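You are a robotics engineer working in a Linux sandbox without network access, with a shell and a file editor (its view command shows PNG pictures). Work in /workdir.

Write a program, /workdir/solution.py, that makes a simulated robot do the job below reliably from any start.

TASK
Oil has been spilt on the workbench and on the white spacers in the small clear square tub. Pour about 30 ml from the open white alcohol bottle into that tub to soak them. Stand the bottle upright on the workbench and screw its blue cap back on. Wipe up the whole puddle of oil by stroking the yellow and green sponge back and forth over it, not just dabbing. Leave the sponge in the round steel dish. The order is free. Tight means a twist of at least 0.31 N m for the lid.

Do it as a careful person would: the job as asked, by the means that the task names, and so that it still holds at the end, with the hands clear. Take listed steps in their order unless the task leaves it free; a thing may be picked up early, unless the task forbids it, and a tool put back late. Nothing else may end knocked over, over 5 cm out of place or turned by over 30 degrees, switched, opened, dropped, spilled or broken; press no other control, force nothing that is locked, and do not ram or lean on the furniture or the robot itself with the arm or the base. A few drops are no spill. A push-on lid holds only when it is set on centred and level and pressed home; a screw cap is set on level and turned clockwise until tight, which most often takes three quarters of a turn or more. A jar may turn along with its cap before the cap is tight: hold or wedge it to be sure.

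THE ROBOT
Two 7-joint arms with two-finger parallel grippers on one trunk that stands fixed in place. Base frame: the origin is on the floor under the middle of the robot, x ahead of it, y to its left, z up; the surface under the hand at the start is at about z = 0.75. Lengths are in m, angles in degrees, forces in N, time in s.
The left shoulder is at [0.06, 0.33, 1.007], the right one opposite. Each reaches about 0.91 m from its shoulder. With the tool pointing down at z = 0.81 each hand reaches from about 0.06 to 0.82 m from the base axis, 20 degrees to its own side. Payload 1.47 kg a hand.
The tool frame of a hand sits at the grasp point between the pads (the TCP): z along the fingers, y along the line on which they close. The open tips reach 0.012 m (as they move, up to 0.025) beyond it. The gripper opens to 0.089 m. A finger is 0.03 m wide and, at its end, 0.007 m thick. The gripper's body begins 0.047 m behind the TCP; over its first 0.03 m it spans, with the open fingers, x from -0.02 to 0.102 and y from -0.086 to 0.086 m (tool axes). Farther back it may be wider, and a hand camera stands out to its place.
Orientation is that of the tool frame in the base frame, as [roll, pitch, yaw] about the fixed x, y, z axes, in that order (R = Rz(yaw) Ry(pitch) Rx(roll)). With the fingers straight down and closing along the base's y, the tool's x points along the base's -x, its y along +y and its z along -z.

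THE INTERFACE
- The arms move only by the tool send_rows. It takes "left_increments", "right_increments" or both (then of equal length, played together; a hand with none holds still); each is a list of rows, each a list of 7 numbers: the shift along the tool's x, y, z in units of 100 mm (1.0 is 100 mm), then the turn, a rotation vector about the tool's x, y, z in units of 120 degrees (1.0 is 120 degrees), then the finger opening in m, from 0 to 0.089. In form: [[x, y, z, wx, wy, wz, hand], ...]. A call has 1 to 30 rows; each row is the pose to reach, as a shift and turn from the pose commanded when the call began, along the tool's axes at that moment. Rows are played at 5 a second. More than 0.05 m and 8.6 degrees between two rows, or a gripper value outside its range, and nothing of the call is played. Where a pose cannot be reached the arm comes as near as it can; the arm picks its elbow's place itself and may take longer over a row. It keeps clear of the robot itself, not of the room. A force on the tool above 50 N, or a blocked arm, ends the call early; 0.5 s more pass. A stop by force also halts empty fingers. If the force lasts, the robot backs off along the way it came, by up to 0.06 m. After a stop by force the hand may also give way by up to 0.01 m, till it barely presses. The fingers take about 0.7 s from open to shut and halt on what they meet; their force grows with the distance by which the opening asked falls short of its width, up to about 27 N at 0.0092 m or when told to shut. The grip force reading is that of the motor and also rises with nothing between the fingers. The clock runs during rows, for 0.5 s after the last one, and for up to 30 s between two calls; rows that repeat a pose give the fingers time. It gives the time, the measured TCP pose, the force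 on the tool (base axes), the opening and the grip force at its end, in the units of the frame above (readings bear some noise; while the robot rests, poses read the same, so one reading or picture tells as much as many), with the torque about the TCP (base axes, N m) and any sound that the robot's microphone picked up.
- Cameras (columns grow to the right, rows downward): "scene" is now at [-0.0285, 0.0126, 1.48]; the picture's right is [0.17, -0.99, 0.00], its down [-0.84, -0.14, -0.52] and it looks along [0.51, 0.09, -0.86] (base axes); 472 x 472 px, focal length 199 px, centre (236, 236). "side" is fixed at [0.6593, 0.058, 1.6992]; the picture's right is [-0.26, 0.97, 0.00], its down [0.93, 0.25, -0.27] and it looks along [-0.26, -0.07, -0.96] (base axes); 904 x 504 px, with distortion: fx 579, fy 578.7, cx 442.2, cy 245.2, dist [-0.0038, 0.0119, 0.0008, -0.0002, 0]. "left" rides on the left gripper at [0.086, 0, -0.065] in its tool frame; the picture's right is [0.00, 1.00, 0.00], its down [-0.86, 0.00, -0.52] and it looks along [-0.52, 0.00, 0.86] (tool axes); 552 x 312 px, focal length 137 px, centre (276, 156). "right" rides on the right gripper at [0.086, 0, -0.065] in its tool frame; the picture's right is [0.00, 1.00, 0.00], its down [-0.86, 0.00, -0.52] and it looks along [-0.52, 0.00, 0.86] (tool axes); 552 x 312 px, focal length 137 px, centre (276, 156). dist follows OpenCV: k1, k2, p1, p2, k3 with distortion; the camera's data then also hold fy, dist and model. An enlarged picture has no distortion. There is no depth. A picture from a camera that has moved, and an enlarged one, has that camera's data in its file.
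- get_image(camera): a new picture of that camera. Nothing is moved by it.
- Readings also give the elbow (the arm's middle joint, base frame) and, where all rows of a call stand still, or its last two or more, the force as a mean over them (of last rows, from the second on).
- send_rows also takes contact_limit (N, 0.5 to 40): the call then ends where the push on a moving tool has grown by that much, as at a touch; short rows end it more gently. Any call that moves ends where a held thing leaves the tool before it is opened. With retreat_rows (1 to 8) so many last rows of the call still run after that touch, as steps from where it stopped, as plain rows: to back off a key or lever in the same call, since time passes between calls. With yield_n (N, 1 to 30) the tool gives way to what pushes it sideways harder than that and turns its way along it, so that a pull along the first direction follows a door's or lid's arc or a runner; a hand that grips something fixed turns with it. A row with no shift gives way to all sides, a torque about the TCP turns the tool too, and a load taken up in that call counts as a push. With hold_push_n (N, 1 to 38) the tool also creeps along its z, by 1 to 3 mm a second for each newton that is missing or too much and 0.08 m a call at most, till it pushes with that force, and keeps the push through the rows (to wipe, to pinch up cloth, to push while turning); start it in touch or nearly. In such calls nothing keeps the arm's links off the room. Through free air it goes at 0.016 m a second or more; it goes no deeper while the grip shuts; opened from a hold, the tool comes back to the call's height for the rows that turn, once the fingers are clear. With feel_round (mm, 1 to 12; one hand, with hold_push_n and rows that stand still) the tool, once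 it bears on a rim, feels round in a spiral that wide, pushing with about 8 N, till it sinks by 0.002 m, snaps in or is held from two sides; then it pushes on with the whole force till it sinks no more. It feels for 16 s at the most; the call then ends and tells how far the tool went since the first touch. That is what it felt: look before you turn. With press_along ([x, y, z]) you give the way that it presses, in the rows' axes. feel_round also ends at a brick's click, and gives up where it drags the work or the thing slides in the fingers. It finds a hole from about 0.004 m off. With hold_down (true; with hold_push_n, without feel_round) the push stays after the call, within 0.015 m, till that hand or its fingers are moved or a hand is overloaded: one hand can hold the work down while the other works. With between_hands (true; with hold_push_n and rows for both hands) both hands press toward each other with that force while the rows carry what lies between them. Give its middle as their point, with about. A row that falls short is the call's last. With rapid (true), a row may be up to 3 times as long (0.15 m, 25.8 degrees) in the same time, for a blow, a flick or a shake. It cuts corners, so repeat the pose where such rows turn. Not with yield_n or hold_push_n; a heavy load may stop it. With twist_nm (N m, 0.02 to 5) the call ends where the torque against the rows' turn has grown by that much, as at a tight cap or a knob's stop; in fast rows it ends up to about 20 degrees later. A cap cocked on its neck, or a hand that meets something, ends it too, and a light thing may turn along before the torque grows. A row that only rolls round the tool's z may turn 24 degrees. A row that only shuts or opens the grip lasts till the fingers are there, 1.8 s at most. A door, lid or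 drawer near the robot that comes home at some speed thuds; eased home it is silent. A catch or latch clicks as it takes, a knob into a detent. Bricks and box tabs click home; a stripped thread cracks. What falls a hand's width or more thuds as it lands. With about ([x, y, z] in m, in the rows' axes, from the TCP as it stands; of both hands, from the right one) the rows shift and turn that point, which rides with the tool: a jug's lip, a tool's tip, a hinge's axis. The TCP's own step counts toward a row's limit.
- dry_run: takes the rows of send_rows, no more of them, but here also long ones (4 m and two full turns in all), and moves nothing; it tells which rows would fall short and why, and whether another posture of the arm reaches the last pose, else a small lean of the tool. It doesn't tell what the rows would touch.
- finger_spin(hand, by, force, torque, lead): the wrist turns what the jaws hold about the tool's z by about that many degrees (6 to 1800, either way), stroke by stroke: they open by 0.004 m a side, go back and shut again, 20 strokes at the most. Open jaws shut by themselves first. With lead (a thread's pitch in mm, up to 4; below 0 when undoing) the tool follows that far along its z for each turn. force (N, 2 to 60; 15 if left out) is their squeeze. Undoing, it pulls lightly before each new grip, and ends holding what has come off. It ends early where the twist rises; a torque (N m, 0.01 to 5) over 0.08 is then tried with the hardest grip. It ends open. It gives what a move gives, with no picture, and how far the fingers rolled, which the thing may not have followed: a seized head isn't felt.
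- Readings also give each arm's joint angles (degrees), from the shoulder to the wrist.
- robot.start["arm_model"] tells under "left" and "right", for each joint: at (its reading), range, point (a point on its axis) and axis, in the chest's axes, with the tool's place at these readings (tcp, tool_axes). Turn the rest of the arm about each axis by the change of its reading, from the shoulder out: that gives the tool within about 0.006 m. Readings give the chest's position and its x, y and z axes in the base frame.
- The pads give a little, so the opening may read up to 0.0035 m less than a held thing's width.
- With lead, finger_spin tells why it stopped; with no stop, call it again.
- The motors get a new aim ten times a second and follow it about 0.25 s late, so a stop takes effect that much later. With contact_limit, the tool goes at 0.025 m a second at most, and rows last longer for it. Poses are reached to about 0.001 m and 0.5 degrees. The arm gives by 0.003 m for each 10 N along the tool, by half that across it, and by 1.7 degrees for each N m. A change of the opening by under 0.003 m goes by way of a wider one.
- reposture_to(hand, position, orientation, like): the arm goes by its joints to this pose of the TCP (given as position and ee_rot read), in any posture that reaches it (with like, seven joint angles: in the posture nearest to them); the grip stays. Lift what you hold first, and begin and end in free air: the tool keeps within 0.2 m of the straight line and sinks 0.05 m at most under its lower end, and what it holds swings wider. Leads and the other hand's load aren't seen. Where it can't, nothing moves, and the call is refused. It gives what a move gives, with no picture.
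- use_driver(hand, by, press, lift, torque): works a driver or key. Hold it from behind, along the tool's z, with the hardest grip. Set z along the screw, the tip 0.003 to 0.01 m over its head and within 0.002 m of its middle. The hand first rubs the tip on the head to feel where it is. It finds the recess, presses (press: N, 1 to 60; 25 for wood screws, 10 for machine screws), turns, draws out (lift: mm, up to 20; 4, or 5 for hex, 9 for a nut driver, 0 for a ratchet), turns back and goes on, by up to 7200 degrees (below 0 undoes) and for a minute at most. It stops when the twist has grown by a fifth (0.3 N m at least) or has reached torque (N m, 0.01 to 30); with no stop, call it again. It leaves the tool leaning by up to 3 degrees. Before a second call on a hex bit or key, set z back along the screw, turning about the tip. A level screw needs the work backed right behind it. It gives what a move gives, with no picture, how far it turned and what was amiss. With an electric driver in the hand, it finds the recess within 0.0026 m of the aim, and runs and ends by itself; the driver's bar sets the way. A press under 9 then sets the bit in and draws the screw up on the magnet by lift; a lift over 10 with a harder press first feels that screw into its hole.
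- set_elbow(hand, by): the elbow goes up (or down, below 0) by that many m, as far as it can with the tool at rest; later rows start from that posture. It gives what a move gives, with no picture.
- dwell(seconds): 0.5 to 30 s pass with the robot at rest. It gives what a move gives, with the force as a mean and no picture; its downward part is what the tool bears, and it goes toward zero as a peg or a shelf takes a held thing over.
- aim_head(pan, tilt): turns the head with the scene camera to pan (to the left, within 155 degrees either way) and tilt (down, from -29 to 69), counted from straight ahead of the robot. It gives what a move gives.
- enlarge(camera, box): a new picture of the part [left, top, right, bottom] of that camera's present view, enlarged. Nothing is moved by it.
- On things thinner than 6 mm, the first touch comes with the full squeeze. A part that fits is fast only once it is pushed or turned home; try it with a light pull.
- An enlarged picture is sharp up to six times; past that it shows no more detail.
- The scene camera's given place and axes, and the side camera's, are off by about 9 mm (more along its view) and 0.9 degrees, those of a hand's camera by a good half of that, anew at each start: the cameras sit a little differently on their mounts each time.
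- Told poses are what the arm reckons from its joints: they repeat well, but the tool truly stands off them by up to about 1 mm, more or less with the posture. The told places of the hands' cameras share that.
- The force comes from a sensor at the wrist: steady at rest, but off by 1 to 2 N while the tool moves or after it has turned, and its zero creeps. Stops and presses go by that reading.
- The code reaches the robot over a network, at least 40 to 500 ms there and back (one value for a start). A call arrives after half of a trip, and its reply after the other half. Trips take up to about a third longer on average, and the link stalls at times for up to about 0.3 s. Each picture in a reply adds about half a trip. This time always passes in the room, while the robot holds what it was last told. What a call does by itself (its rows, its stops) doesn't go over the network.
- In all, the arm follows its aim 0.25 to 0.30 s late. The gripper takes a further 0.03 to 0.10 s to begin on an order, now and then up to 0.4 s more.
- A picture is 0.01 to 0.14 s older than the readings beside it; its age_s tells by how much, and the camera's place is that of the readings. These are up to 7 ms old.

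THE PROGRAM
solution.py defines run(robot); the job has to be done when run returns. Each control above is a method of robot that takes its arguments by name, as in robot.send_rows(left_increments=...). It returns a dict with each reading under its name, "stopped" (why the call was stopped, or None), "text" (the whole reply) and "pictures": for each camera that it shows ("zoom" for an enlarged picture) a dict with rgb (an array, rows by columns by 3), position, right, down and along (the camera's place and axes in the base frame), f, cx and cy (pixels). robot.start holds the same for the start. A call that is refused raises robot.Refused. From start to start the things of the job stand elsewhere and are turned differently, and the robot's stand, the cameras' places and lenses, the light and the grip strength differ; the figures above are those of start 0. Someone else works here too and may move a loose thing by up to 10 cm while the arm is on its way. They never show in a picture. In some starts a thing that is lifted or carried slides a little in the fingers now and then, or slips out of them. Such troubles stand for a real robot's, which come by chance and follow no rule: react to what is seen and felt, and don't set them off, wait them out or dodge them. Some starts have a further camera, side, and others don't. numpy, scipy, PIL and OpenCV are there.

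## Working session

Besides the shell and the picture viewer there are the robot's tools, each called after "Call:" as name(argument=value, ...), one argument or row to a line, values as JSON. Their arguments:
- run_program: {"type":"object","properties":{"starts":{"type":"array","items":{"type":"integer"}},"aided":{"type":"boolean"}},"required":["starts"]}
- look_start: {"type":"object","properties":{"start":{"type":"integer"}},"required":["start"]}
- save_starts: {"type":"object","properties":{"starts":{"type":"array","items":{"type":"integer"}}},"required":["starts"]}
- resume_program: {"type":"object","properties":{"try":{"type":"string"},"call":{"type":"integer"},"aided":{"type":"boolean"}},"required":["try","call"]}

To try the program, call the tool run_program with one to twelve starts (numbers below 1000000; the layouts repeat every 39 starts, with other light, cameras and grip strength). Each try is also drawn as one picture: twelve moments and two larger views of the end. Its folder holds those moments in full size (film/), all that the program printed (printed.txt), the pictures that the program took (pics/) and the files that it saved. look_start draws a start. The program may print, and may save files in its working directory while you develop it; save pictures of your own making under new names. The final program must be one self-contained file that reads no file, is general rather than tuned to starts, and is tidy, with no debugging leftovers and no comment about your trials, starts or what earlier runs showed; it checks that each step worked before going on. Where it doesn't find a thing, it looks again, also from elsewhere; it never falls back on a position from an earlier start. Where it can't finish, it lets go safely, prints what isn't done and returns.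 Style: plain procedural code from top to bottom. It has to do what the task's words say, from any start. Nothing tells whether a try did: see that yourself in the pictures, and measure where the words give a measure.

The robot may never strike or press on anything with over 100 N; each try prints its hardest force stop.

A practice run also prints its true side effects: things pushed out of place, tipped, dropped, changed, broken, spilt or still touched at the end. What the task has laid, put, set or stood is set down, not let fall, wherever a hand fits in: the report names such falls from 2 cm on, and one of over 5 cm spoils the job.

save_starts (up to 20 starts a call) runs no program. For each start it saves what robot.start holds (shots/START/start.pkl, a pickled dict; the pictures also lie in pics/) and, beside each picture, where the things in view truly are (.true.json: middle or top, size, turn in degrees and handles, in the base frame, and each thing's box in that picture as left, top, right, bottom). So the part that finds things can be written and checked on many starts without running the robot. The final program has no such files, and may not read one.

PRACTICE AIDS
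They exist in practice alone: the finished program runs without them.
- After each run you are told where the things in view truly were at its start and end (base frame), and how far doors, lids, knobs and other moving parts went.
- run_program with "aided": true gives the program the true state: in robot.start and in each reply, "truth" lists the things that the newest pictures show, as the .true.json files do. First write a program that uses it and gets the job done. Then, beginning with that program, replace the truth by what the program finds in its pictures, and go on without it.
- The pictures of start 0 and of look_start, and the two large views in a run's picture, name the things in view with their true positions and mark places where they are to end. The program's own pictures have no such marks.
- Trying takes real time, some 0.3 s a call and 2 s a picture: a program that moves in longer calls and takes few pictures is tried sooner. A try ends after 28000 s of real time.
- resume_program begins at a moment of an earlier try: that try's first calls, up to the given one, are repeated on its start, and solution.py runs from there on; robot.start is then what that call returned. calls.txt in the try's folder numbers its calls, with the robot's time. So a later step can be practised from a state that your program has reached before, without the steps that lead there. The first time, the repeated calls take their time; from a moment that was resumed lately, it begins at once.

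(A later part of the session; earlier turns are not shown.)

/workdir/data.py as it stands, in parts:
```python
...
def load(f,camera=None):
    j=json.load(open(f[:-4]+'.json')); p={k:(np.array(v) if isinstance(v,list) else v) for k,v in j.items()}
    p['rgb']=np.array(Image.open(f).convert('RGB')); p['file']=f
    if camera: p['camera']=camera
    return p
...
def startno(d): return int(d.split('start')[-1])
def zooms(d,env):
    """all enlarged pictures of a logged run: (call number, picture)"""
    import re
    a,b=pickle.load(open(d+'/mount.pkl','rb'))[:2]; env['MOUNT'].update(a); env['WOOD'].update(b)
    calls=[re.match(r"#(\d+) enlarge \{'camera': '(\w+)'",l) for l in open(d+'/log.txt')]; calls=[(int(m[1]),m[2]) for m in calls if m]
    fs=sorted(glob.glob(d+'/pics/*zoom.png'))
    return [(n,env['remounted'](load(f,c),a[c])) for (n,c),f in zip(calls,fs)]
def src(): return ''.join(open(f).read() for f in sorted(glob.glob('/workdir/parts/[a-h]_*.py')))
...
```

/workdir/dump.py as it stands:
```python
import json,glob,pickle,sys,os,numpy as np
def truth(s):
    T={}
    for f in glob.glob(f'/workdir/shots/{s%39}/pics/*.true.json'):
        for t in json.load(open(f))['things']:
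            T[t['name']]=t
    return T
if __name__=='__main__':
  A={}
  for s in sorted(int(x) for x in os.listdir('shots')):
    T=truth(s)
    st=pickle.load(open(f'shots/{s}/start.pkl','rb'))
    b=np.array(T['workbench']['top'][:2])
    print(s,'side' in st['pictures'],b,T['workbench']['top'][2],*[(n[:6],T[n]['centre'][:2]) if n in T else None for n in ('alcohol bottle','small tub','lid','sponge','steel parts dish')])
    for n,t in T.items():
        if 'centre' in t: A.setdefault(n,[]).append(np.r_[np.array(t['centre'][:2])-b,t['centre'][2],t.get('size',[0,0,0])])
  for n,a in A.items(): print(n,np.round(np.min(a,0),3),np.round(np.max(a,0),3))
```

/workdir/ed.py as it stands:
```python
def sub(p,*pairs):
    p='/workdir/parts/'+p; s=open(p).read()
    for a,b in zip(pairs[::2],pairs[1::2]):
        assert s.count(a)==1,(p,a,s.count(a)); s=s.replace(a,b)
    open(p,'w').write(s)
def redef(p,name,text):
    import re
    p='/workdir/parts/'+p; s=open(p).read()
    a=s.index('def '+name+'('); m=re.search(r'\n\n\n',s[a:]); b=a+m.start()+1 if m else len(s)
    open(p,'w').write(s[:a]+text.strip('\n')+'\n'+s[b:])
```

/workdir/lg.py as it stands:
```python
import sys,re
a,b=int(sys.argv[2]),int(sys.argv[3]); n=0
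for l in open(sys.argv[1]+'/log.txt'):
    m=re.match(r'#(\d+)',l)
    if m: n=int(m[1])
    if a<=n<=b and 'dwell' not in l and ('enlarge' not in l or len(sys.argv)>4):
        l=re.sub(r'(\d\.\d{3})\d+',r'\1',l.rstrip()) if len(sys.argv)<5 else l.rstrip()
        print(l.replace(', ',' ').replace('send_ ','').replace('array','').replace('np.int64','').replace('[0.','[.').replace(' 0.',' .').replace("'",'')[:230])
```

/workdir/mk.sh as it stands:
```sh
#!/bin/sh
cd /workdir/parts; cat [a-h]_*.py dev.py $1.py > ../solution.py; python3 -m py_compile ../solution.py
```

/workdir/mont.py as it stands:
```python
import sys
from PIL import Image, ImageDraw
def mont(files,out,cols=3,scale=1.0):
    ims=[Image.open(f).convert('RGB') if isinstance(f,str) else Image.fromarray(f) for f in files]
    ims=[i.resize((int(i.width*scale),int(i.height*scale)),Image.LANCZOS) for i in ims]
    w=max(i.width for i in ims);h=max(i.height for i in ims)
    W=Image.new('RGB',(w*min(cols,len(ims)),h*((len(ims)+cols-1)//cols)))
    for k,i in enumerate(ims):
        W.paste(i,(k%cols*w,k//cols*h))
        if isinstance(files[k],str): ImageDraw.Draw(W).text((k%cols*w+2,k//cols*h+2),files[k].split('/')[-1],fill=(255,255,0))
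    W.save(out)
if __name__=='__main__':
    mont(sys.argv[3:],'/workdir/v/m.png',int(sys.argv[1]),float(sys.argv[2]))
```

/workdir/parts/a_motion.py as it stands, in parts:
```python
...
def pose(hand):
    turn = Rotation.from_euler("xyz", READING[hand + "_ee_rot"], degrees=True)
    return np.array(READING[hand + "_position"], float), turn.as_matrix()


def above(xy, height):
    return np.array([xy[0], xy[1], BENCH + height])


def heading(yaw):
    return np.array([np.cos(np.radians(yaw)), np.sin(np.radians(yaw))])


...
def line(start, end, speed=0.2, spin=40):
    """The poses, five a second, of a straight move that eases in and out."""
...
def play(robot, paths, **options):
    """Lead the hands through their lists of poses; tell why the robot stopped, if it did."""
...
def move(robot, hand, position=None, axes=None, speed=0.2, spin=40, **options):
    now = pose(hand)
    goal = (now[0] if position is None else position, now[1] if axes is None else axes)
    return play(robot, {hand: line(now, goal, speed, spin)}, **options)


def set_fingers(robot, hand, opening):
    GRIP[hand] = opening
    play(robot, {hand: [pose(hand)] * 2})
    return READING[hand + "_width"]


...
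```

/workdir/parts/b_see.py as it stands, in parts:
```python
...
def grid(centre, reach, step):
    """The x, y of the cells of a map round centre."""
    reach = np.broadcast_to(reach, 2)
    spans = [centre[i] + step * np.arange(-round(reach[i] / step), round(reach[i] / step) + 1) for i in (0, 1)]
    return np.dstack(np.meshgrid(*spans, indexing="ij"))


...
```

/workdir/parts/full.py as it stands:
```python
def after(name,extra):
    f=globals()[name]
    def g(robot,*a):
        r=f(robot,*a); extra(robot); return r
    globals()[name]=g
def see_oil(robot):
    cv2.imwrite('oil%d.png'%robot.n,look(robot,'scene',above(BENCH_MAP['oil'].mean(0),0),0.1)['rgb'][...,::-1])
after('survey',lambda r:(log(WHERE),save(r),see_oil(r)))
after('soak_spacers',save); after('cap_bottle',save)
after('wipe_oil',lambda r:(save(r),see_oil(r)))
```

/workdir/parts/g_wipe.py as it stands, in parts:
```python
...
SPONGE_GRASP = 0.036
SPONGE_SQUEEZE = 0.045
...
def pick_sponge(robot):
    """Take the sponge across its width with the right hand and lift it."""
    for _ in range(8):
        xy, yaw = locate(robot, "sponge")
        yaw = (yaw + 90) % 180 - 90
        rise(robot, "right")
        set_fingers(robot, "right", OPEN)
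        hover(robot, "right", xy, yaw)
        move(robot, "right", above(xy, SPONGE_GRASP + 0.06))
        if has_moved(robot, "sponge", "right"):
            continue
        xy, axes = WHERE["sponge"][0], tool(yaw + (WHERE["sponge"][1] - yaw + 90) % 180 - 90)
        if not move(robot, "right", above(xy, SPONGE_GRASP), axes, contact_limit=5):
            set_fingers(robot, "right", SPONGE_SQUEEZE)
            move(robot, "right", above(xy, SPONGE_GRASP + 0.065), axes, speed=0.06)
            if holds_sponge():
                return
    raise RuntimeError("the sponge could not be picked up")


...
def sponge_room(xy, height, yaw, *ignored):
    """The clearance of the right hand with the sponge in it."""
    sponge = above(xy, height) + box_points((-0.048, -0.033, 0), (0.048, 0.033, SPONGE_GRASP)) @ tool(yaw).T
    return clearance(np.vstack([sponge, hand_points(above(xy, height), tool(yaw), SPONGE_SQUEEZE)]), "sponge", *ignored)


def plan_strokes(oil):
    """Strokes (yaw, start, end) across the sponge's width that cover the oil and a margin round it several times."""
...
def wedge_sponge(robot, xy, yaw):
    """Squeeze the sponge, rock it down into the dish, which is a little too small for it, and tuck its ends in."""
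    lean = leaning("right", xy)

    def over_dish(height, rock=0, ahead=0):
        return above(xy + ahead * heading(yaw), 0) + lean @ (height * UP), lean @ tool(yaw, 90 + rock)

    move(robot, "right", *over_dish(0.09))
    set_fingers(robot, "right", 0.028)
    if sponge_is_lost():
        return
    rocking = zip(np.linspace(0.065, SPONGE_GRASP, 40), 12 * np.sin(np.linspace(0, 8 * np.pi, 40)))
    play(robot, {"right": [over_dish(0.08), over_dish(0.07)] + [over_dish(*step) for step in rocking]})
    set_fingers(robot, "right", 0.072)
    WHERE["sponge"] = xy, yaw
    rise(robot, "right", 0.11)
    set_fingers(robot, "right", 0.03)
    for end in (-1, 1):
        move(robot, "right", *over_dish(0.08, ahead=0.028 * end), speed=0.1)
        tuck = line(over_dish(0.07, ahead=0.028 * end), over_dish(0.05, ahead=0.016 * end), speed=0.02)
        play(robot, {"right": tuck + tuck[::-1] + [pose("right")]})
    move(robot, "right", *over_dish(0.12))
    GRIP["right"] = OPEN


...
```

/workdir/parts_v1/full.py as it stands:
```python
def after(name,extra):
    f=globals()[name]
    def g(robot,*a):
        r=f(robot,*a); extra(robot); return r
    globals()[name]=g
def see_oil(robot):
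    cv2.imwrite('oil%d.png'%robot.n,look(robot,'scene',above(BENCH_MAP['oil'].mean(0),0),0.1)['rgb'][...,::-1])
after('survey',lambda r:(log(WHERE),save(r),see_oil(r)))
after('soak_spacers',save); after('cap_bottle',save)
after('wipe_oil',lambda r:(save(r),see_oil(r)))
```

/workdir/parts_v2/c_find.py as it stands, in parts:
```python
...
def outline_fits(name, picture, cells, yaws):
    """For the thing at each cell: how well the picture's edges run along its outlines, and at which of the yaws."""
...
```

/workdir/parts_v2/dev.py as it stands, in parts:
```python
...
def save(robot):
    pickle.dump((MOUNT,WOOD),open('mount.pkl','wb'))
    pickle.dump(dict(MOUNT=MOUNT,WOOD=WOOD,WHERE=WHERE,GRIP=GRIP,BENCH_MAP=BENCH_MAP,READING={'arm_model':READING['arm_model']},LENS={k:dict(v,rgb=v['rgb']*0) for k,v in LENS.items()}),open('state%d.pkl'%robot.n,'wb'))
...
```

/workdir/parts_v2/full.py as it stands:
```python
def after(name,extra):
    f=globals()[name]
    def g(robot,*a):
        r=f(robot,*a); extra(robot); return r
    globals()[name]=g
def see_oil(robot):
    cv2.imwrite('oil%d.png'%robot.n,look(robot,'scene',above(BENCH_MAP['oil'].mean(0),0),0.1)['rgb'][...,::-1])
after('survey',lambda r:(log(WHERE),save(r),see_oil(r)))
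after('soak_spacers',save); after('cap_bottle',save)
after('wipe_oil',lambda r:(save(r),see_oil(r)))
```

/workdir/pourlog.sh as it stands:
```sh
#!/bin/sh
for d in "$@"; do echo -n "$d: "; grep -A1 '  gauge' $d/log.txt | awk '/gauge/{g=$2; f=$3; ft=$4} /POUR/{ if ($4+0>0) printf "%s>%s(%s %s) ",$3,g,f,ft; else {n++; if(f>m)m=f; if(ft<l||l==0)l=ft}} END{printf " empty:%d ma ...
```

Call:
resume_program(
  try="030_start429",
  call=139,
  aided=true,
)

```text
start 429: the program ran to its end; ended at 353 s after 7 calls; force stops 0; side effects: none; picture: runs/035_start429/film.png
truly, at the start (base frame, m): alcohol bottle middle [0.694, 0.033, 0.824], turned -71.0 degrees; small tub middle [0.604, 0.246, 0.771], turned 75.0 degrees; workbench top [0.82, -0.1, 0.75], turned -90.0 degrees; sponge middle [0.507, -0.227, 0.766]; steel parts dish middle [0.671, -0.093, 0.765], turned -70.0 degrees; lid middle [0.51, 0.09, 0.758], turned -90.0 degrees; nylon spacer middle [0.602, 0.246, 0.76], turned 75.0 degrees; nylon spacer middle [0.612, 0.231, 0.76], turned 75.0 degrees; nylon spacer middle [0.619, 0.254, 0.76], turned 75.0 degrees
truly, at the end (base frame, m): alcohol bottle middle [0.51, 0.332, 0.824], turned -47.0 degrees; small tub middle [0.604, 0.246, 0.771], turned 75.0 degrees; workbench top [0.82, -0.1, 0.75], turned -90.0 degrees; sponge middle [0.672, -0.091, 0.78]; steel parts dish middle [0.671, -0.093, 0.765], turned -70.0 degrees; wire offcut middle [0.764, -0.176, 0.751], turned -33.0 degrees; iron cord middle [0.817, -0.01, 0.757]; wire offcut middle [0.735, -0.26, 0.751], turned -69.0 degrees; green motor driver board middle [0.8, -0.255, 0.775], turned -90.0 degrees; board holder middle [0.8, -0.255, 0.763], turned -90.0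 degrees; soldering iron middle [0.921, -0.12, 0.792], turned -90.0 degrees; bench scale tare button middle [0.724, 0.13, 0.769], slid to -0.0 (shut 0.0, open 0.002); wire offcut middle [0.874, -0.189, 0.751], turned -19.0 degrees; sprung jaw of the board holder middle [0.8, -0.293, 0.769], slid to 0.0038 (shut 0.0, open 0.014); iron stand middle [0.91, -0.12, 0.779], turned -90.0 degrees; nylon spacer middle [0.612, 0.231, 0.76], turned 75.0 degrees
truly, parts that move: bench scale tare button slides from 0 (shut) to 2 (open) mm: -0 at the start, -0 to -0 on the way, -0 at the end; sprung jaw of the board holder slides from 0 (shut) to 14 (open) mm: 3.8 at the start, 3.8 to 3.8 on the way, 3.8 at the end
```

```bash
cd /workdir; grep TRUE runs/035*/log.txt
```

```text
TRUE [0.672, -0.091, 0.78] [0.786, 0.791, 0.792, 0.786] ([0.671, -0.093, 0.765], -70.0, 0)
TRUE [0.672, -0.091, 0.78] [0.786, 0.791, 0.792, 0.786] ([0.671, -0.093, 0.765], -70.0, 0)
```

Call:
resume_program(
  try="030_start429",
  call=141,
  aided=true,
)

```text
start 429: the program ran to its end; ended at 356 s after 7 calls; force stops 0; side effects: none; picture: runs/036_start429/film.png
truly, at the start (base frame, m): alcohol bottle middle [0.694, 0.033, 0.824], turned -71.0 degrees; small tub middle [0.604, 0.246, 0.771], turned 75.0 degrees; workbench top [0.82, -0.1, 0.75], turned -90.0 degrees; sponge middle [0.507, -0.227, 0.766]; steel parts dish middle [0.671, -0.093, 0.765], turned -70.0 degrees; lid middle [0.51, 0.09, 0.758], turned -90.0 degrees; nylon spacer middle [0.602, 0.246, 0.76], turned 75.0 degrees; nylon spacer middle [0.612, 0.231, 0.76], turned 75.0 degrees; nylon spacer middle [0.619, 0.254, 0.76], turned 75.0 degrees
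truly, at the end (base frame, m): alcohol bottle middle [0.51, 0.332, 0.824], turned -47.0 degrees; small tub middle [0.604, 0.246, 0.771], turned 75.0 degrees; workbench top [0.82, -0.1, 0.75], turned -90.0 degrees; sponge middle [0.672, -0.091, 0.78]; steel parts dish middle [0.671, -0.093, 0.765], turned -70.0 degrees; wire offcut middle [0.764, -0.176, 0.751], turned -33.0 degrees; iron cord middle [0.817, -0.01, 0.757]; wire offcut middle [0.735, -0.26, 0.751], turned -69.0 degrees; green motor driver board middle [0.8, -0.255, 0.775], turned -90.0 degrees; board holder middle [0.8, -0.255, 0.763], turned -90.0 degrees; soldering iron middle [0.921, -0.12, 0.792], turned -90.0 degrees; bench scale tare button middle [0.724, 0.13, 0.769], slid to -0.0 (shut 0.0, open 0.002); wire offcut middle [0.874, -0.189, 0.751], turned -19.0 degrees; sprung jaw of the board holder middle [0.8, -0.293, 0.769], slid to 0.0038 (shut 0.0, open 0.014); iron stand middle [0.91, -0.12, 0.779], turned -90.0 degrees; nylon spacer middle [0.612, 0.231, 0.76], turned 75.0 degrees
truly, parts that move: sprung jaw of the board holder slides from 0 (shut) to 14 (open) mm: 3.8 at the start, 3.8 to 3.8 on the way, 3.8 at the end; bench scale tare button slides from 0 (shut) to 2 (open) mm: -0 at the start, -0 to -0 on the way, -0 at the end
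```

```bash
cd /workdir; grep TRUE runs/036*/log.txt; cat > t19.py <<'E'
from data import *
def log(*a): pass
exec(src())
Z=dict(zooms('runs/030_start429',globals()))
for n in (131,146,151,152,163,167,172,196,203,221):
    cells=grid((0.68,-0.1),0.12,0.001); fit,_=outline_fits('dish',Z[n],cells,[0]); i=np.unravel_index(fit.argmax(),fit.shape); print(n,cells[i],fit[i])
E
python3 t19.py; python3 mont.py 3 0.7 runs/036*/side00.png runs/035*/side00.png
```

```text
TRUE [0.672, -0.091, 0.78] [0.786, 0.791, 0.792, 0.786] ([0.671, -0.093, 0.765], -70.0, 0)
TRUE [0.672, -0.091, 0.78] [0.786, 0.791, 0.792, 0.786] ([0.671, -0.093, 0.765], -70.0, 0)
131 [ 0.669 -0.094] 0.63804257
146 [ 0.696 -0.103] 0.324852
151 [ 0.69  -0.105] 0.4498582
152 [ 0.691 -0.107] 0.56311285
163 [ 0.689 -0.108] 0.5292848
167 [ 0.691 -0.107] 0.5174436
172 [ 0.691 -0.109] 0.5079427
196 [ 0.692 -0.106] 0.53326154
203 [ 0.692 -0.111] 0.51180506
221 [ 0.695 -0.113] 0.59204483
```

```bash
cd /workdir && python3 - <<'E'
from ed import *
sub('g_wipe.py','''        move(robot, "right", *over_dish(0.08, ahead=0.028 * end), speed=0.1)
        tuck = line(over_dish(0.07, ahead=0.028 * end), over_dish(0.05, ahead=0.016 * end), speed=0.02)
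        play(robot, {"right": tuck + tuck[::-1] + [pose("right")]})
    move(robot, "right", *over_dish(0.12))
''','''        clear, touching = (over_dish(height, ahead=0.028 * end) for height in (0.11, 0.07))
        tuck = line(clear, touching, speed=0.06) + line(touching, over_dish(0.05, ahead=0.016 * end), speed=0.02)
        move(robot, "right", *clear)
        play(robot, {"right": tuck + tuck[::-1] + [clear]})
''','''        if not move(robot, "right", above(xy, SPONGE_GRASP), axes, contact_limit=5):
            set_fingers(robot, "right", SPONGE_SQUEEZE)
''','''        move(robot, "right", above(xy, SPONGE_GRASP), axes, contact_limit=5)
        if pose("right")[0][2] < BENCH + SPONGE_GRASP + 0.008:
            set_fingers(robot, "right", SPONGE_SQUEEZE)
''')
E
python3 lg.py runs/030_start429 16 66 | grep -v gauge | cut -c1-170
```

```text
#17 repos  t 52.0 L [.692 .031 .999] [-180 -55 -5] F [.9 1.9 2.0] Mz -0.26 w 88.8 .1 q [35 36 6 76 115 -34 -101]
#18  t 53.4 L [.693 .033 .945] [180 -55 -5] F [.7 2.1 2.0] Mz -0.28 w 88.8 .1 q [42 37 -3 86 104 -27 -82]
  spot bottle left .02 .94 [.693 .032] 0
#20 {contact_limit: 5} t 59.2 L [.693 .032 .830] [180 -55 -5] F [.1 .0 -0.1] Mz -0.01 w 88.8 .0 q [43 48 -5 99 60 -28 -32]
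#21  t 61.3 L [.693 .032 .830] [180 -55 -5] F [.0 .0 .1] Mz -0.01 w 53.2 25.2 q [43 48 -5 99 60 -29 -32]
#22  t 64.3 L [.693 .033 .939] [180 -55 -5] F [-0.1 .2 -2.1] Mz -0.03 w 53.2 24.7 q [46 38 -8 86 106 -24 -81]
== pick_bottle -> None
#23 reposture_to REFUSED it found no way there; nothing moved
#24 reposture_to REFUSED it found no way there; nothing moved
#25 repos  t 66.4 L [.731 .022 .992] [158 -54 0] F [-0.2 .1 -2.2] Mz -0.02 w 53.2 24.9 q [35 30 -3 93 78 -3 -59]
#26 repos  t 67.9 L [.704 .035 .997] [153 -41 -5] F [.0 -0.4 -1.4] Mz .02 w 53.2 24.7 q [28 22 -4 99 54 19 -37]
#27 repos  t 70.8 L [.541 .245 .940] [180 3 0] F [.1 -0.4 -2.4] Mz -0.02 w 53.2 25.1 q [10 7 0 112 0 63 9]
#28  t 72.9 L [.541 .246 .871] [-180 3 0] F [.3 -0.5 -2.5] Mz -0.02 w 53.2 24.8 q [10 12 0 117 0 53 9]
  spot tub left .02 .57 [.602 .245] 74
#30 repos  t 77.4 R [.546 .012 .909] [180 -60 72] F [4.0 -3.9 .9] Mz .63 w 88.8 .1 q [19 34 -9 110 -81 -52 41]
#31  t 79.0 R [.547 .012 .820] [180 -60 72] F [3.7 -4.0 .7] Mz .6 w 88.8 .0 q [18 46 -6 111 -71 -54 26]
  spot tub left .02 .57 [.602 .245] 75
#33  t 85.2 L [.536 .246 .839] [-180 15 0] F [.3 -0.8 -2.8] Mz -0.05 w 53.2 24.5 q [9 22 0 107 2 65 7]
POUR tilt 76.0 0
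#35  t 90.1 L [.537 .245 .837] [180 16 0] F [.3 -0.8 -2.5] Mz -0.06 w 53.2 25.1 q [9 23 0 106 3 65 7]
POUR tilt 77.2 0
#37  t 95.1 L [.537 .245 .832] [-180 18 0] F [.3 -0.8 -2.8] Mz -0.05 w 53.2 25.3 q [9 25 0 104 2 68 7]
POUR tilt 78.4 0
#39  t 100.0 L [.536 .245 .829] [-180 18 0] F [.0 -0.7 -2.8] Mz -0.05 w 53.2 25.0 q [8 26 0 103 2 68 7]
POUR tilt 79.6 0
#41  t 104.9 L [.536 .246 .825] [-180 20 0] F [.2 -0.8 -2.5] Mz -0.05 w 53.2 24.4 q [8 27 0 102 3 70 7]
POUR tilt 80.8 0
#43  t 109.9 L [.535 .245 .824] [180 21 0] F [.0 -0.8 -3.0] Mz -0.05 w 53.2 24.9 q [8 28 0 101 3 71 6]
POUR tilt 82.0 0
#45  t 114.8 L [.536 .245 .822] [-180 22 0] F [.2 -0.9 -2.6] Mz -0.06 w 53.2 24.7 q [8 29 0 99 3 73 7]
POUR tilt 83.2 0
#47  t 120.0 L [.536 .245 .821] [-180 23 0] F [.6 -0.6 -2.6] Mz -0.05 w 53.2 24.4 q [8 30 0 98 3 74 7]
POUR tilt 84.4 0
#49  t 124.9 L [.536 .245 .822] [-180 25 0] F [.2 -0.9 -2.7] Mz -0.07 w 53.2 24.5 q [8 32 0 96 3 76 6]
POUR tilt 85.6 18.797
#51  t 129.8 L [.535 .246 .823] [180 26 0] F [.1 -0.8 -2.7] Mz -0.06 w 53.2 24.7 q [7 32 0 95 3 77 6]
POUR tilt 86.8 27.151
#53  t 134.5 L [.536 .245 .822] [-180 26 0] F [.2 -0.8 -2.4] Mz -0.06 w 53.2 24.7 q [8 32 0 94 3 78 6]
POUR tilt 86.7 32.025
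#55  t 138.1 L [.536 .246 .939] [180 3 0] F [.4 -0.5 -2.6] Mz -0.01 w 53.2 24.5 q [9 6 0 113 0 63 9]
#56  t 140.1 R [.548 .011 1.000] [-180 -60 71] F [4.4 -3.7 .5] Mz .67 w 88.8 .1 q [20 26 -10 103 -95 -52 62]
#57 repos  t 143.6 R [.53 -0.239 1.099] [-180 -10 0] F [4.4 -4.6 -3.2] Mz .09 w 88.8 .0 q [12 -8 0 106 -2 71 12]
== pour -> 32.025
#58 reposture_to REFUSED it found no way there; nothing moved
#59 repos  t 146.4 L [.581 .174 .926] [159 -28 9] F [.0 -0.4 -1.8] Mz .02 w 53.2 24.4 q [11 2 7 135 34 11 -10]
#60 reposture_to REFUSED it found no way there; nothing moved
#61 repos  t 148.1 L [.566 .235 .927] [162 -42 19] F [.0 .3 -2.1] Mz -0.01 w 53.2 24.2 q [12 0 9 146 47 -14 -16]
#62 repos  t 149.6 L [.507 .332 .939] [180 -55 20] F [.0 .0 -1.7] Mz -0.02 w 53.2 24.4 q [14 -2 11 156 66 -39 -29]
#63  t 151.6 L [.508 .332 .859] [180 -55 20] F [.2 -0.2 -1.6] Mz .03 w 53.2 25.1 q [11 16 9 159 45 -53 -6]
#64 {contact_limit: 3} t 155.4 L [.508 .332 .830] [180 -55 20] F [.1 .2 -0.4] Mz -0.02 w 53.2 24.7 q [11 23 9 157 40 -58 -2]  stopped in row 15 (left hand): the force on 
#65  t 157.0 L [.508 .332 .830] [180 -55 20] F [.0 .2 -0.2] Mz -0.03 w 88.3 .1 q [11 23 9 157 40 -58 -2]
#66  t 158.9 L [.507 .331 1.000] [180 -55 20] F [-0.1 .2 -0.2] Mz -0.02 w 88.3 .1 q [15 -10 11 147 89 -35 -56]
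== stand_bottle -> None
```

```bash
cd /workdir && ./pourlog.sh runs/030_start* | cut -c15-200; fs=""; for d in runs/030_start*; do fs="$fs $d/oil15.png $(ls $d/oil1??.png)"; done; python3 mont.py 8 0.35 $fs
```

```text
1025: 85.6>20.2(0.069 0.135) 86.8>27.8(0.071 0.134)  empty:8 max 0.007 foot 0.123
1146: 85.6>19.8(0.037 0.149) 86.8>29.2(0.042 0.149)  empty:8 max 0.013 foot 0.126
1280: 85.6>15.3(0.045 0.148) 86.8>27.2(0.055 0.147) 86.6>32.0(0.052 0.146)  empty:8 max 0.009 foot 0.124
1403: 85.6>19.1(0.065 0.150) 86.8>31.0(0.066 0.149)  empty:8 max 0.012 foot 0.125
1483: 85.6>17.4(0.038 0.149) 86.8>27.5(0.044 0.148) 86.6>31.0(0.044 0.150)  empty:8 max 0.010 foot 0.129
1602: 85.6>18.8(0.064 0.145) 86.8>28.9(0.068 0.146)  empty:8 max 0.011 foot 0.125
1721: 85.6>21.2(0.063 0.139) 86.6>28.5(0.062 0.139)  empty:8 max 0.012 foot 0.127
429: 85.6>18.8(0.051 0.145) 86.8>27.2(0.052 0.144) 86.7>32.0(0.050 0.145)  empty:8 max 0.011 foot 0.125
548: 88.0>19.5(0.043 0.148) 89.2>22.6(0.049 0.149) 90.4>26.8(0.051 0.144) 90.7>28.9(0.047 0.149)  empty:10 max 0.011 foot 0.124
667: 85.6>17.8(0.063 0.150) 86.8>27.2(0.069 0.150) 86.7>30.6(0.069 0.149)  empty:8 max 0.007 foot 0.129
786: 85.6>19.1(0.066 0.145) 86.8>29.9(0.067 0.146)  empty:8 max 0.007 foot 0.127
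906: 85.6>20.9(0.044 0.140) 86.7>30.6(0.048 0.135)  empty:8 max 0.006 foot 0.128
```

View /workdir/v/m.png

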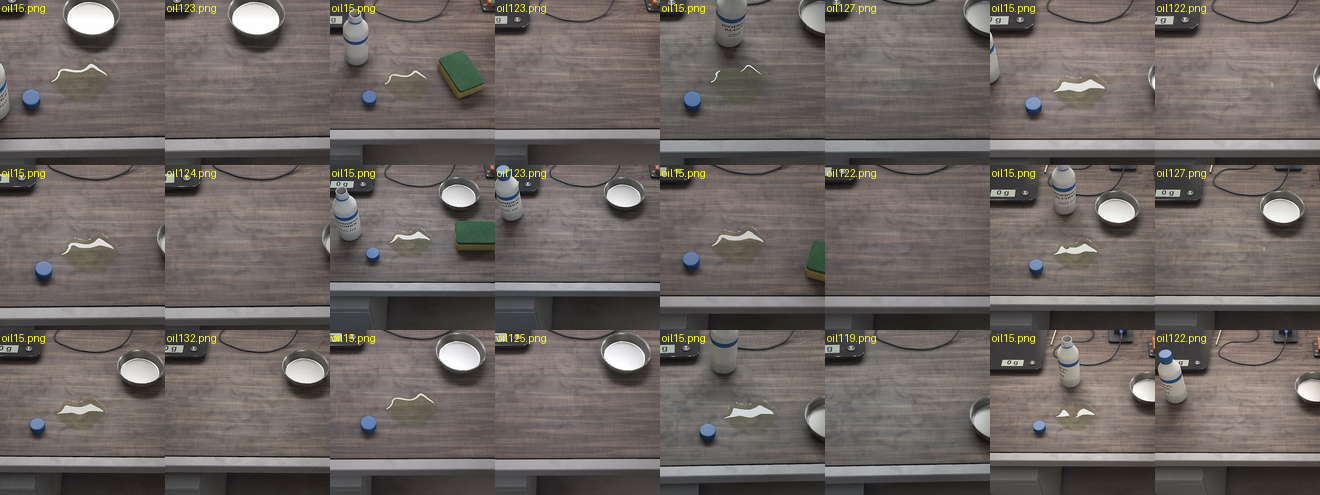

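```bash
cd /workdir && python3 - <<'E'
from PIL import Image
import glob,os
fs=[]
for s in ('1403','429','548'):
    for f in ['runs/030_start%s/oil15.png'%s]+glob.glob('runs/030_start%s/oil1??.png'%s):
        o='v/o%s_%s'%(s,os.path.basename(f)); Image.open(f).crop((136,166,336,306)).resize((600,420),Image.LANCZOS).save(o); fs.append(o)
os.system('python3 mont.py 3 0.7 '+' '.join(fs[::2]+fs[1::2]))
E
```

```text
(no output)
```

View /workdir/v/m.png

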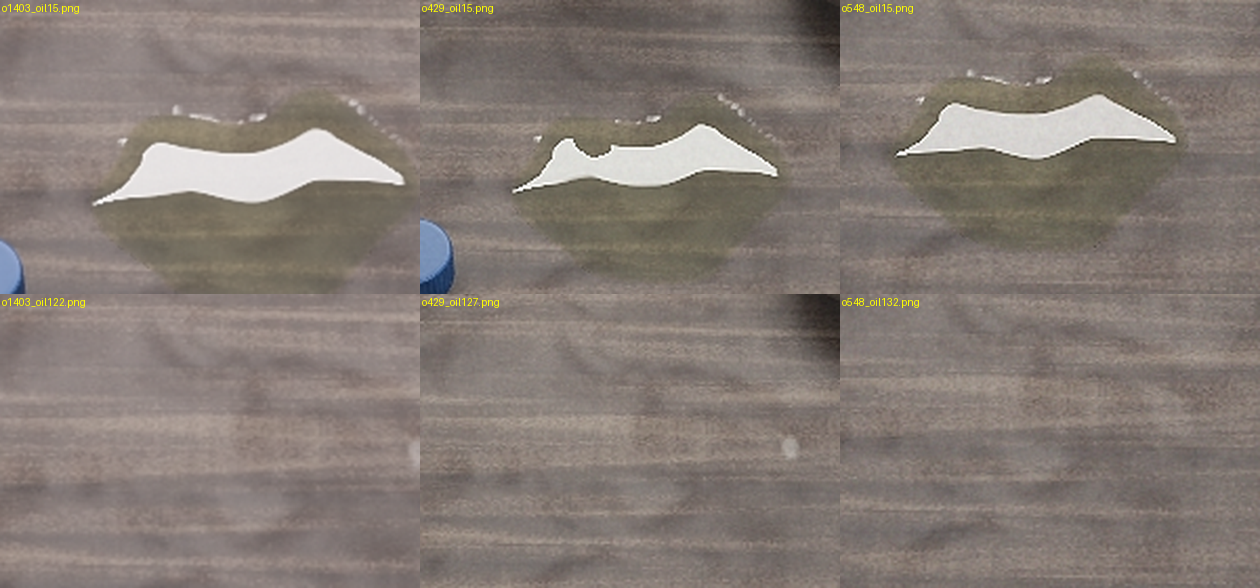

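```bash
cd /workdir && cat > t20.py <<'E'
from data import *
import sys
def log(*a): pass
exec(src())
for d in sys.argv[1:]:
    S=pickle.load(open(sorted(glob.glob(d+'/state*.pkl'),key=lambda f:int(f.split('state')[1][:-4]))[2],'rb'))
    for k in ('WHERE','BENCH_MAP'): globals()[k].clear(); globals()[k].update(S[k])
    oil=BENCH_MAP['oil']; m=oil.mean(0); b=np.array(truth(startno(d)%39)['workbench'].get('top',truth(startno(d)%39)['workbench'].get('centre'))[:2])
    print(d[9:],(m-b).round(3),(oil-m).min(0).round(3),(oil-m).max(0).round(3),len(oil),' '.join('%d:%s>%s'%(y,(1000*(s-m)).round().astype(int),(1000*(e-m)).round().astype(int)) for y,s,e in plan_strokes(oil)))
E
python3 t20.py runs/030_*; python3 lg.py runs/030_start429 108 127 | cut -c1-130
```

```text
start1025 [-0.269  0.103] [-0.041 -0.051] [0.043 0.051] 1567 0:[  3 -60]>[ 3 50] -90:[-50   2]>[30  2] 0:[ 19 -60]>[19 50]
start1146 [-0.27   0.103] [-0.042 -0.051] [0.044 0.049] 1554 15:[ 23 -58]>[-8 58] -75:[-51 -14]>[45 11] 15:[  0 -64]>[-31  52]
start1280 [-0.27   0.104] [-0.04 -0.05] [0.042 0.05 ] 1537 15:[ 23 -58]>[-8 58] -75:[-51 -14]>[45 11] 15:[  0 -64]>[-31  52]
start1403 [-0.27   0.104] [-0.042 -0.052] [0.044 0.05 ] 1566 0:[  3 -60]>[ 3 60] -90:[-50  -1]>[50 -1] -30:[-40 -37]>[15 58]
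start1483 [-0.269  0.103] [-0.041 -0.051] [0.043 0.049] 1564 0:[  3 -55]>[ 3 55] -90:[-50  -1]>[50 -1] -30:[-40 -37]>[15 58]
start1602 [-0.269  0.103] [-0.041 -0.051] [0.043 0.049] 1546 15:[ 23 -56]>[-8 60] -75:[-53  -9]>[44 17] 45:[ 29 -49]>[-49  29]
start1721 [-0.27   0.103] [-0.042 -0.051] [0.044 0.051] 1556 15:[ 25 -57]>[-6 59] -75:[-50 -14]>[47 12] 15:[  1 -63]>[-30  52]
start429 [-0.27   0.103] [-0.042 -0.051] [0.042 0.049] 1549 0:[  3 -55]>[ 3 55] -90:[-50  -1]>[50 -1] -75:[-57   7]>[40 32]
start548 [-0.268  0.104] [-0.042 -0.05 ] [0.042 0.05 ] 1573 15:[ 23 -56]>[-8 60] -75:[-53  -8]>[44 18] 15:[  0 -63]>[-31  53]
start667 [-0.269  0.103] [-0.041 -0.051] [0.043 0.051] 1565 0:[  3 -60]>[ 3 60] -90:[-50  -1]>[50 -1] -30:[-40 -37]>[15 58]
start786 [-0.27   0.104] [-0.04 -0.05] [0.042 0.048] 1529 15:[ 20 -47]>[-8 60] -75:[-51 -17]>[46  9] 45:[ 29 -49]>[-49  29]
start906 [-0.27   0.103] [-0.04  -0.051] [0.042 0.051] 1550 15:[ 23 -58]>[-8 58] -75:[-51 -14]>[45 11] 15:[  0 -64]>[-31  52]
#108  t 245.3 R [.550 .003 .847] [180 0 0] F [.2 -0.7 -0.3] Mz -0.02 w 46.3 5.3 q [35 30 -1 95 0 54 34]
#109  t 248.7 R [.549 .002 .859] [180 0 -90] F [-0.9 1.2 .6] Mz .01 w 46.3 5.6 q [47 30 -16 95 10 56 117]
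#110  t 250.9 R [.550 .002 .789] [-180 0 -90] F [-1.4 1.1 4.9] Mz .0 w 46.8 6.6 q [46 36 -14 97 12 47 116]
#111 {hold_push_n: 5} t 257.7 R [.547 .002 .787] [180 0 -90] F [-3.6 .8 5.0] Mz .0 w 46.8 6.4 q [46 36 -14 97 12 47 116]
#112 {hold_push_n: 5} t 264.4 R [.547 .003 .787] [180 0 -90] F [-4.3 1.2 5.6] Mz .0 w 46.8 6.7 q [46 36 -14 97 11 47 117]
#113  t 265.8 R [.548 .001 .857] [-180 0 -90] F [-0.9 1.1 .6] Mz .01 w 46.3 5.2 q [47 30 -16 95 9 55 118]
#114  t 267.2 R [.541 .023 .860] [-180 0 -75] F [-0.4 .4 .1] Mz -0.01 w 46.3 5.0 q [46 30 -12 93 8 56 105]
#115  t 269.3 R [.541 .022 .789] [-180 0 -75] F [-0.8 -0.2 5.1] Mz -0.01 w 46.8 6.9 q [46 37 -11 96 9 47 105]
#116 {hold_push_n: 5} t 276.1 R [.539 .022 .787] [180 0 -75] F [-3.5 .2 5.0] Mz .01 w 46.8 7.0 q [46 37 -11 96 9 48 105]
#117 {hold_push_n: 5} t 282.9 R [.539 .022 .787] [180 0 -75] F [-3.4 -0.7 4.9] Mz -0.01 w 46.8 6.6 q [46 37 -11 95 9 48 105]
#118  t 284.3 R [.539 .021 .857] [180 0 -75] F [-0.7 .6 .3] Mz .0 w 46.3 5.2 q [46 31 -12 93 7 56 106]
#119  t 287.3 R [.552 .003 .859] [180 0 0] F [-0.2 -0.3 -0.9] Mz .0 w 46.3 5.1 q [33 30 0 93 0 56 34]
#120  t 289.4 R [.553 .003 .789] [-180 0 0] F [-0.5 -1.0 3.7] Mz -0.01 w 46.8 6.5 q [33 36 0 96 0 47 34]
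#121 {hold_push_n: 5} t 296.2 R [.553 .000 .786] [180 0 0] F [.0 -4.1 5.3] Mz .01 w 46.8 6.6 q [33 36 0 97 -1 46 34]
#122 {hold_push_n: 5} t 302.9 R [.553 .001 .786] [180 0 0] F [.2 -4.1 4.6] Mz .0 w 46.8 6.3 q [32 36 1 97 -1 46 34]
#123  t 304.3 R [.551 .002 .857] [-180 0 0] F [.2 -0.8 -0.9] Mz -0.02 w 46.3 5.0 q [32 29 1 94 -1 55 34]
#124  t 306.1 R [.552 .002 .999] [-180 0 0] F [.7 -0.3 -0.6] Mz -0.02 w 46.3 4.9 q [32 23 2 80 0 76 34]
#125 repos  t 307.8 R [.529 -0.240 1.100] [-180 -10 0] F [.5 -0.6 -0.2] Mz .0 w 46.3 6.0 q [10 -7 1 106 -2 71 12]
== oil_left -> []
== wipe_oil -> None
```

```bash
cd /workdir && python3 - <<'E'
from ed import *
redef('g_wipe.py','plan_strokes','''
def plan_strokes(oil):
    """Strokes (yaw, start, end) across the sponge's width that cover the oil and a margin round it about twice."""
    middle = oil.mean(axis=0)
    cells = grid((0, 0), 0.15, 0.005).reshape(-1, 2)
    cells = cells[np.linalg.norm(middle + cells[:, None] - oil[::3], axis=2).min(axis=1) < 0.008]
    lanes = []
    for yaw in range(-90, 91, 15):
        along, across = cells @ heading(yaw), cells @ heading(yaw + 90)
        steps = np.arange(min(across.min(), -0.02) - 0.015, max(across.max(), 0.02) + 0.02, 0.01)
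        for offset in np.arange(along.min() + 0.005, along.max(), 0.008):
            places = middle + offset * heading(yaw) + steps[:, None] * heading(yaw + 90)
            stretches, _ = ndimage.label([sponge_room(xy, SPONGE_GRASP, yaw) > 0.003 for xy in places])
            free = stretches == 1 + np.bincount(stretches, minlength=2)[1:].argmax()
            if free.sum() > 5:
                passed = np.ptp(np.clip(across + [[-0.03], [0.03]], steps[free][0], steps[free][-1]), axis=0)
                spared = 0.05 ** ((abs(along - offset) < 0.04) * passed / 0.06)
                lanes.append((spared, yaw, places[free][0], places[free][-1]))
    dirt, strokes = np.ones(len(cells)), []
    while lanes and len(strokes) < 7 and dirt.max() > 0.005:
        spared, *stroke = min(lanes, key=lambda lane: dirt @ lane[0])
        strokes.append(stroke)
        dirt *= spared
    return strokes
''')
E
cat >> t20.py <<'E'
    import time; t=time.time(); st=plan_strokes(oil); t=time.time()-t; tot=0
    for y,s,e in st:
        al=(oil-s)@heading(y); ac=(oil-s)@heading(y+90); L=np.linalg.norm(e-s)
        tot=tot+8*(abs(al)<0.043)*np.ptp(np.clip(ac+[[-0.03],[0.03]],0.006,L-0.006),axis=0)
    print('    rubbed min %.2f median %.2f  t %.1f'%(tot.min(),np.median(tot),t))
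E
python3 t20.py runs/030_* runs/026_* | cut -c1-12,66-260 | paste - - | cut -c1-200 | head -4;  python3 t20.py runs/030_* runs/026_* | awk '/rubbed/{print n,$3,$5,$7} !/rubbed/{n=gsub(/>/,">")}' | tr '\n' '|'
```

```text
start1025 [- 15 -69]>[-21  66] -30:[-22 -63]>[48 58] -90:[-60  18]>[40 18] 30:[ 32 -63]>[-38  58] -15:[-21 -65]>[15 70] 15:[ 30 -65]>[-6 70] 45:[ 15 -39]>[-56  32]	    rubbed m
start1146 [- 23 -68]>[-13  67] 0:[ -8 -70]>[-8 70] -75:[-58 -28]>[67  6] 75:[69 -3]>[-57  30] 15:[  7 -73]>[-29  63] -15:[ -6 -70]>[30 65]	    rubbed m
start1280 [-3 -65]>[-37  56] -15:[-21 -65]>[15 70] 45:[ 59 -37]>[-33  54] 45:[ 42 -54]>[-50  37]	    rubbed m
start1403 [- 19 -69]>[-17  66] -15:[-29 -64]>[ 7 71] 60:[ 57 -39]>[-55  26] 15:[ 27 -67]>[-9 68] -30:[-43 -50]>[27 71]	    rubbed m
7 1.57 2.87 2.2|6 1.31 2.88 2.4|4 0.87 1.92 2.4|5 1.19 2.40 2.4|5 1.03 2.40 2.4|5 1.31 2.40 2.2|5 1.21 2.40 1.6|5 1.01 2.33 1.5|6 1.54 2.80 1.6|5 1.17 2.38 1.8|5 1.09 2.25 2.1|5 1.06 2.39 1.8|6 1.26 2.74 2.2|4 0.86 1.92 2.3|5 1.07 2.39 2.1|5 1.22 2.40 2.2|5 1.20 2.40 2.4|5 1.12 2.39 2.4|6 1.46 2.88 2.4|5 1.07 2.39 2.4|5 0.96 2.29 2.4|5 1.08 2.39 2.4|5 1.26 2.38 1.9|6 1.50 2.85 2.4|
```

```bash
cd /workdir && cat parts/full.py > parts/fullm.py && cat >> parts/fullm.py <<'E'
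def before(fn,name):
    f=globals()[fn]; done=[]
    def g(robot,*a):
        if not done:
            done.append(1); rng=np.random.default_rng(int(1e6*READING['t'])+len(fn))
            d=rng.uniform(0.04,0.1)*heading(rng.uniform(0,360))
            if name in('tub','bottle') and np.linalg.norm(WHERE[name][0]+d-SHOULDER['left'])>0.62: d=-d
            WHERE[name]=WHERE[name][0]+d,WHERE[name][1]+rng.uniform(-20,20); log('FALSIFIED',name,d)
        return f(robot,*a)
    globals()[fn]=g
for fn,name in (('pick_bottle','bottle'),('pour','tub'),('pick_cap','cap'),('find_mouth','bottle'),('pick_sponge','sponge'),('leave_sponge','dish')): before(fn,name)
E
./mk.sh fullm; python3 -c "
print([ (l+39*k) for l,k in zip([12,20,22,31,33,34,35,36],range(61,90,3))])"
```

```text
[2391, 2516, 2635, 2761, 2880, 2998, 3116, 3234]
```

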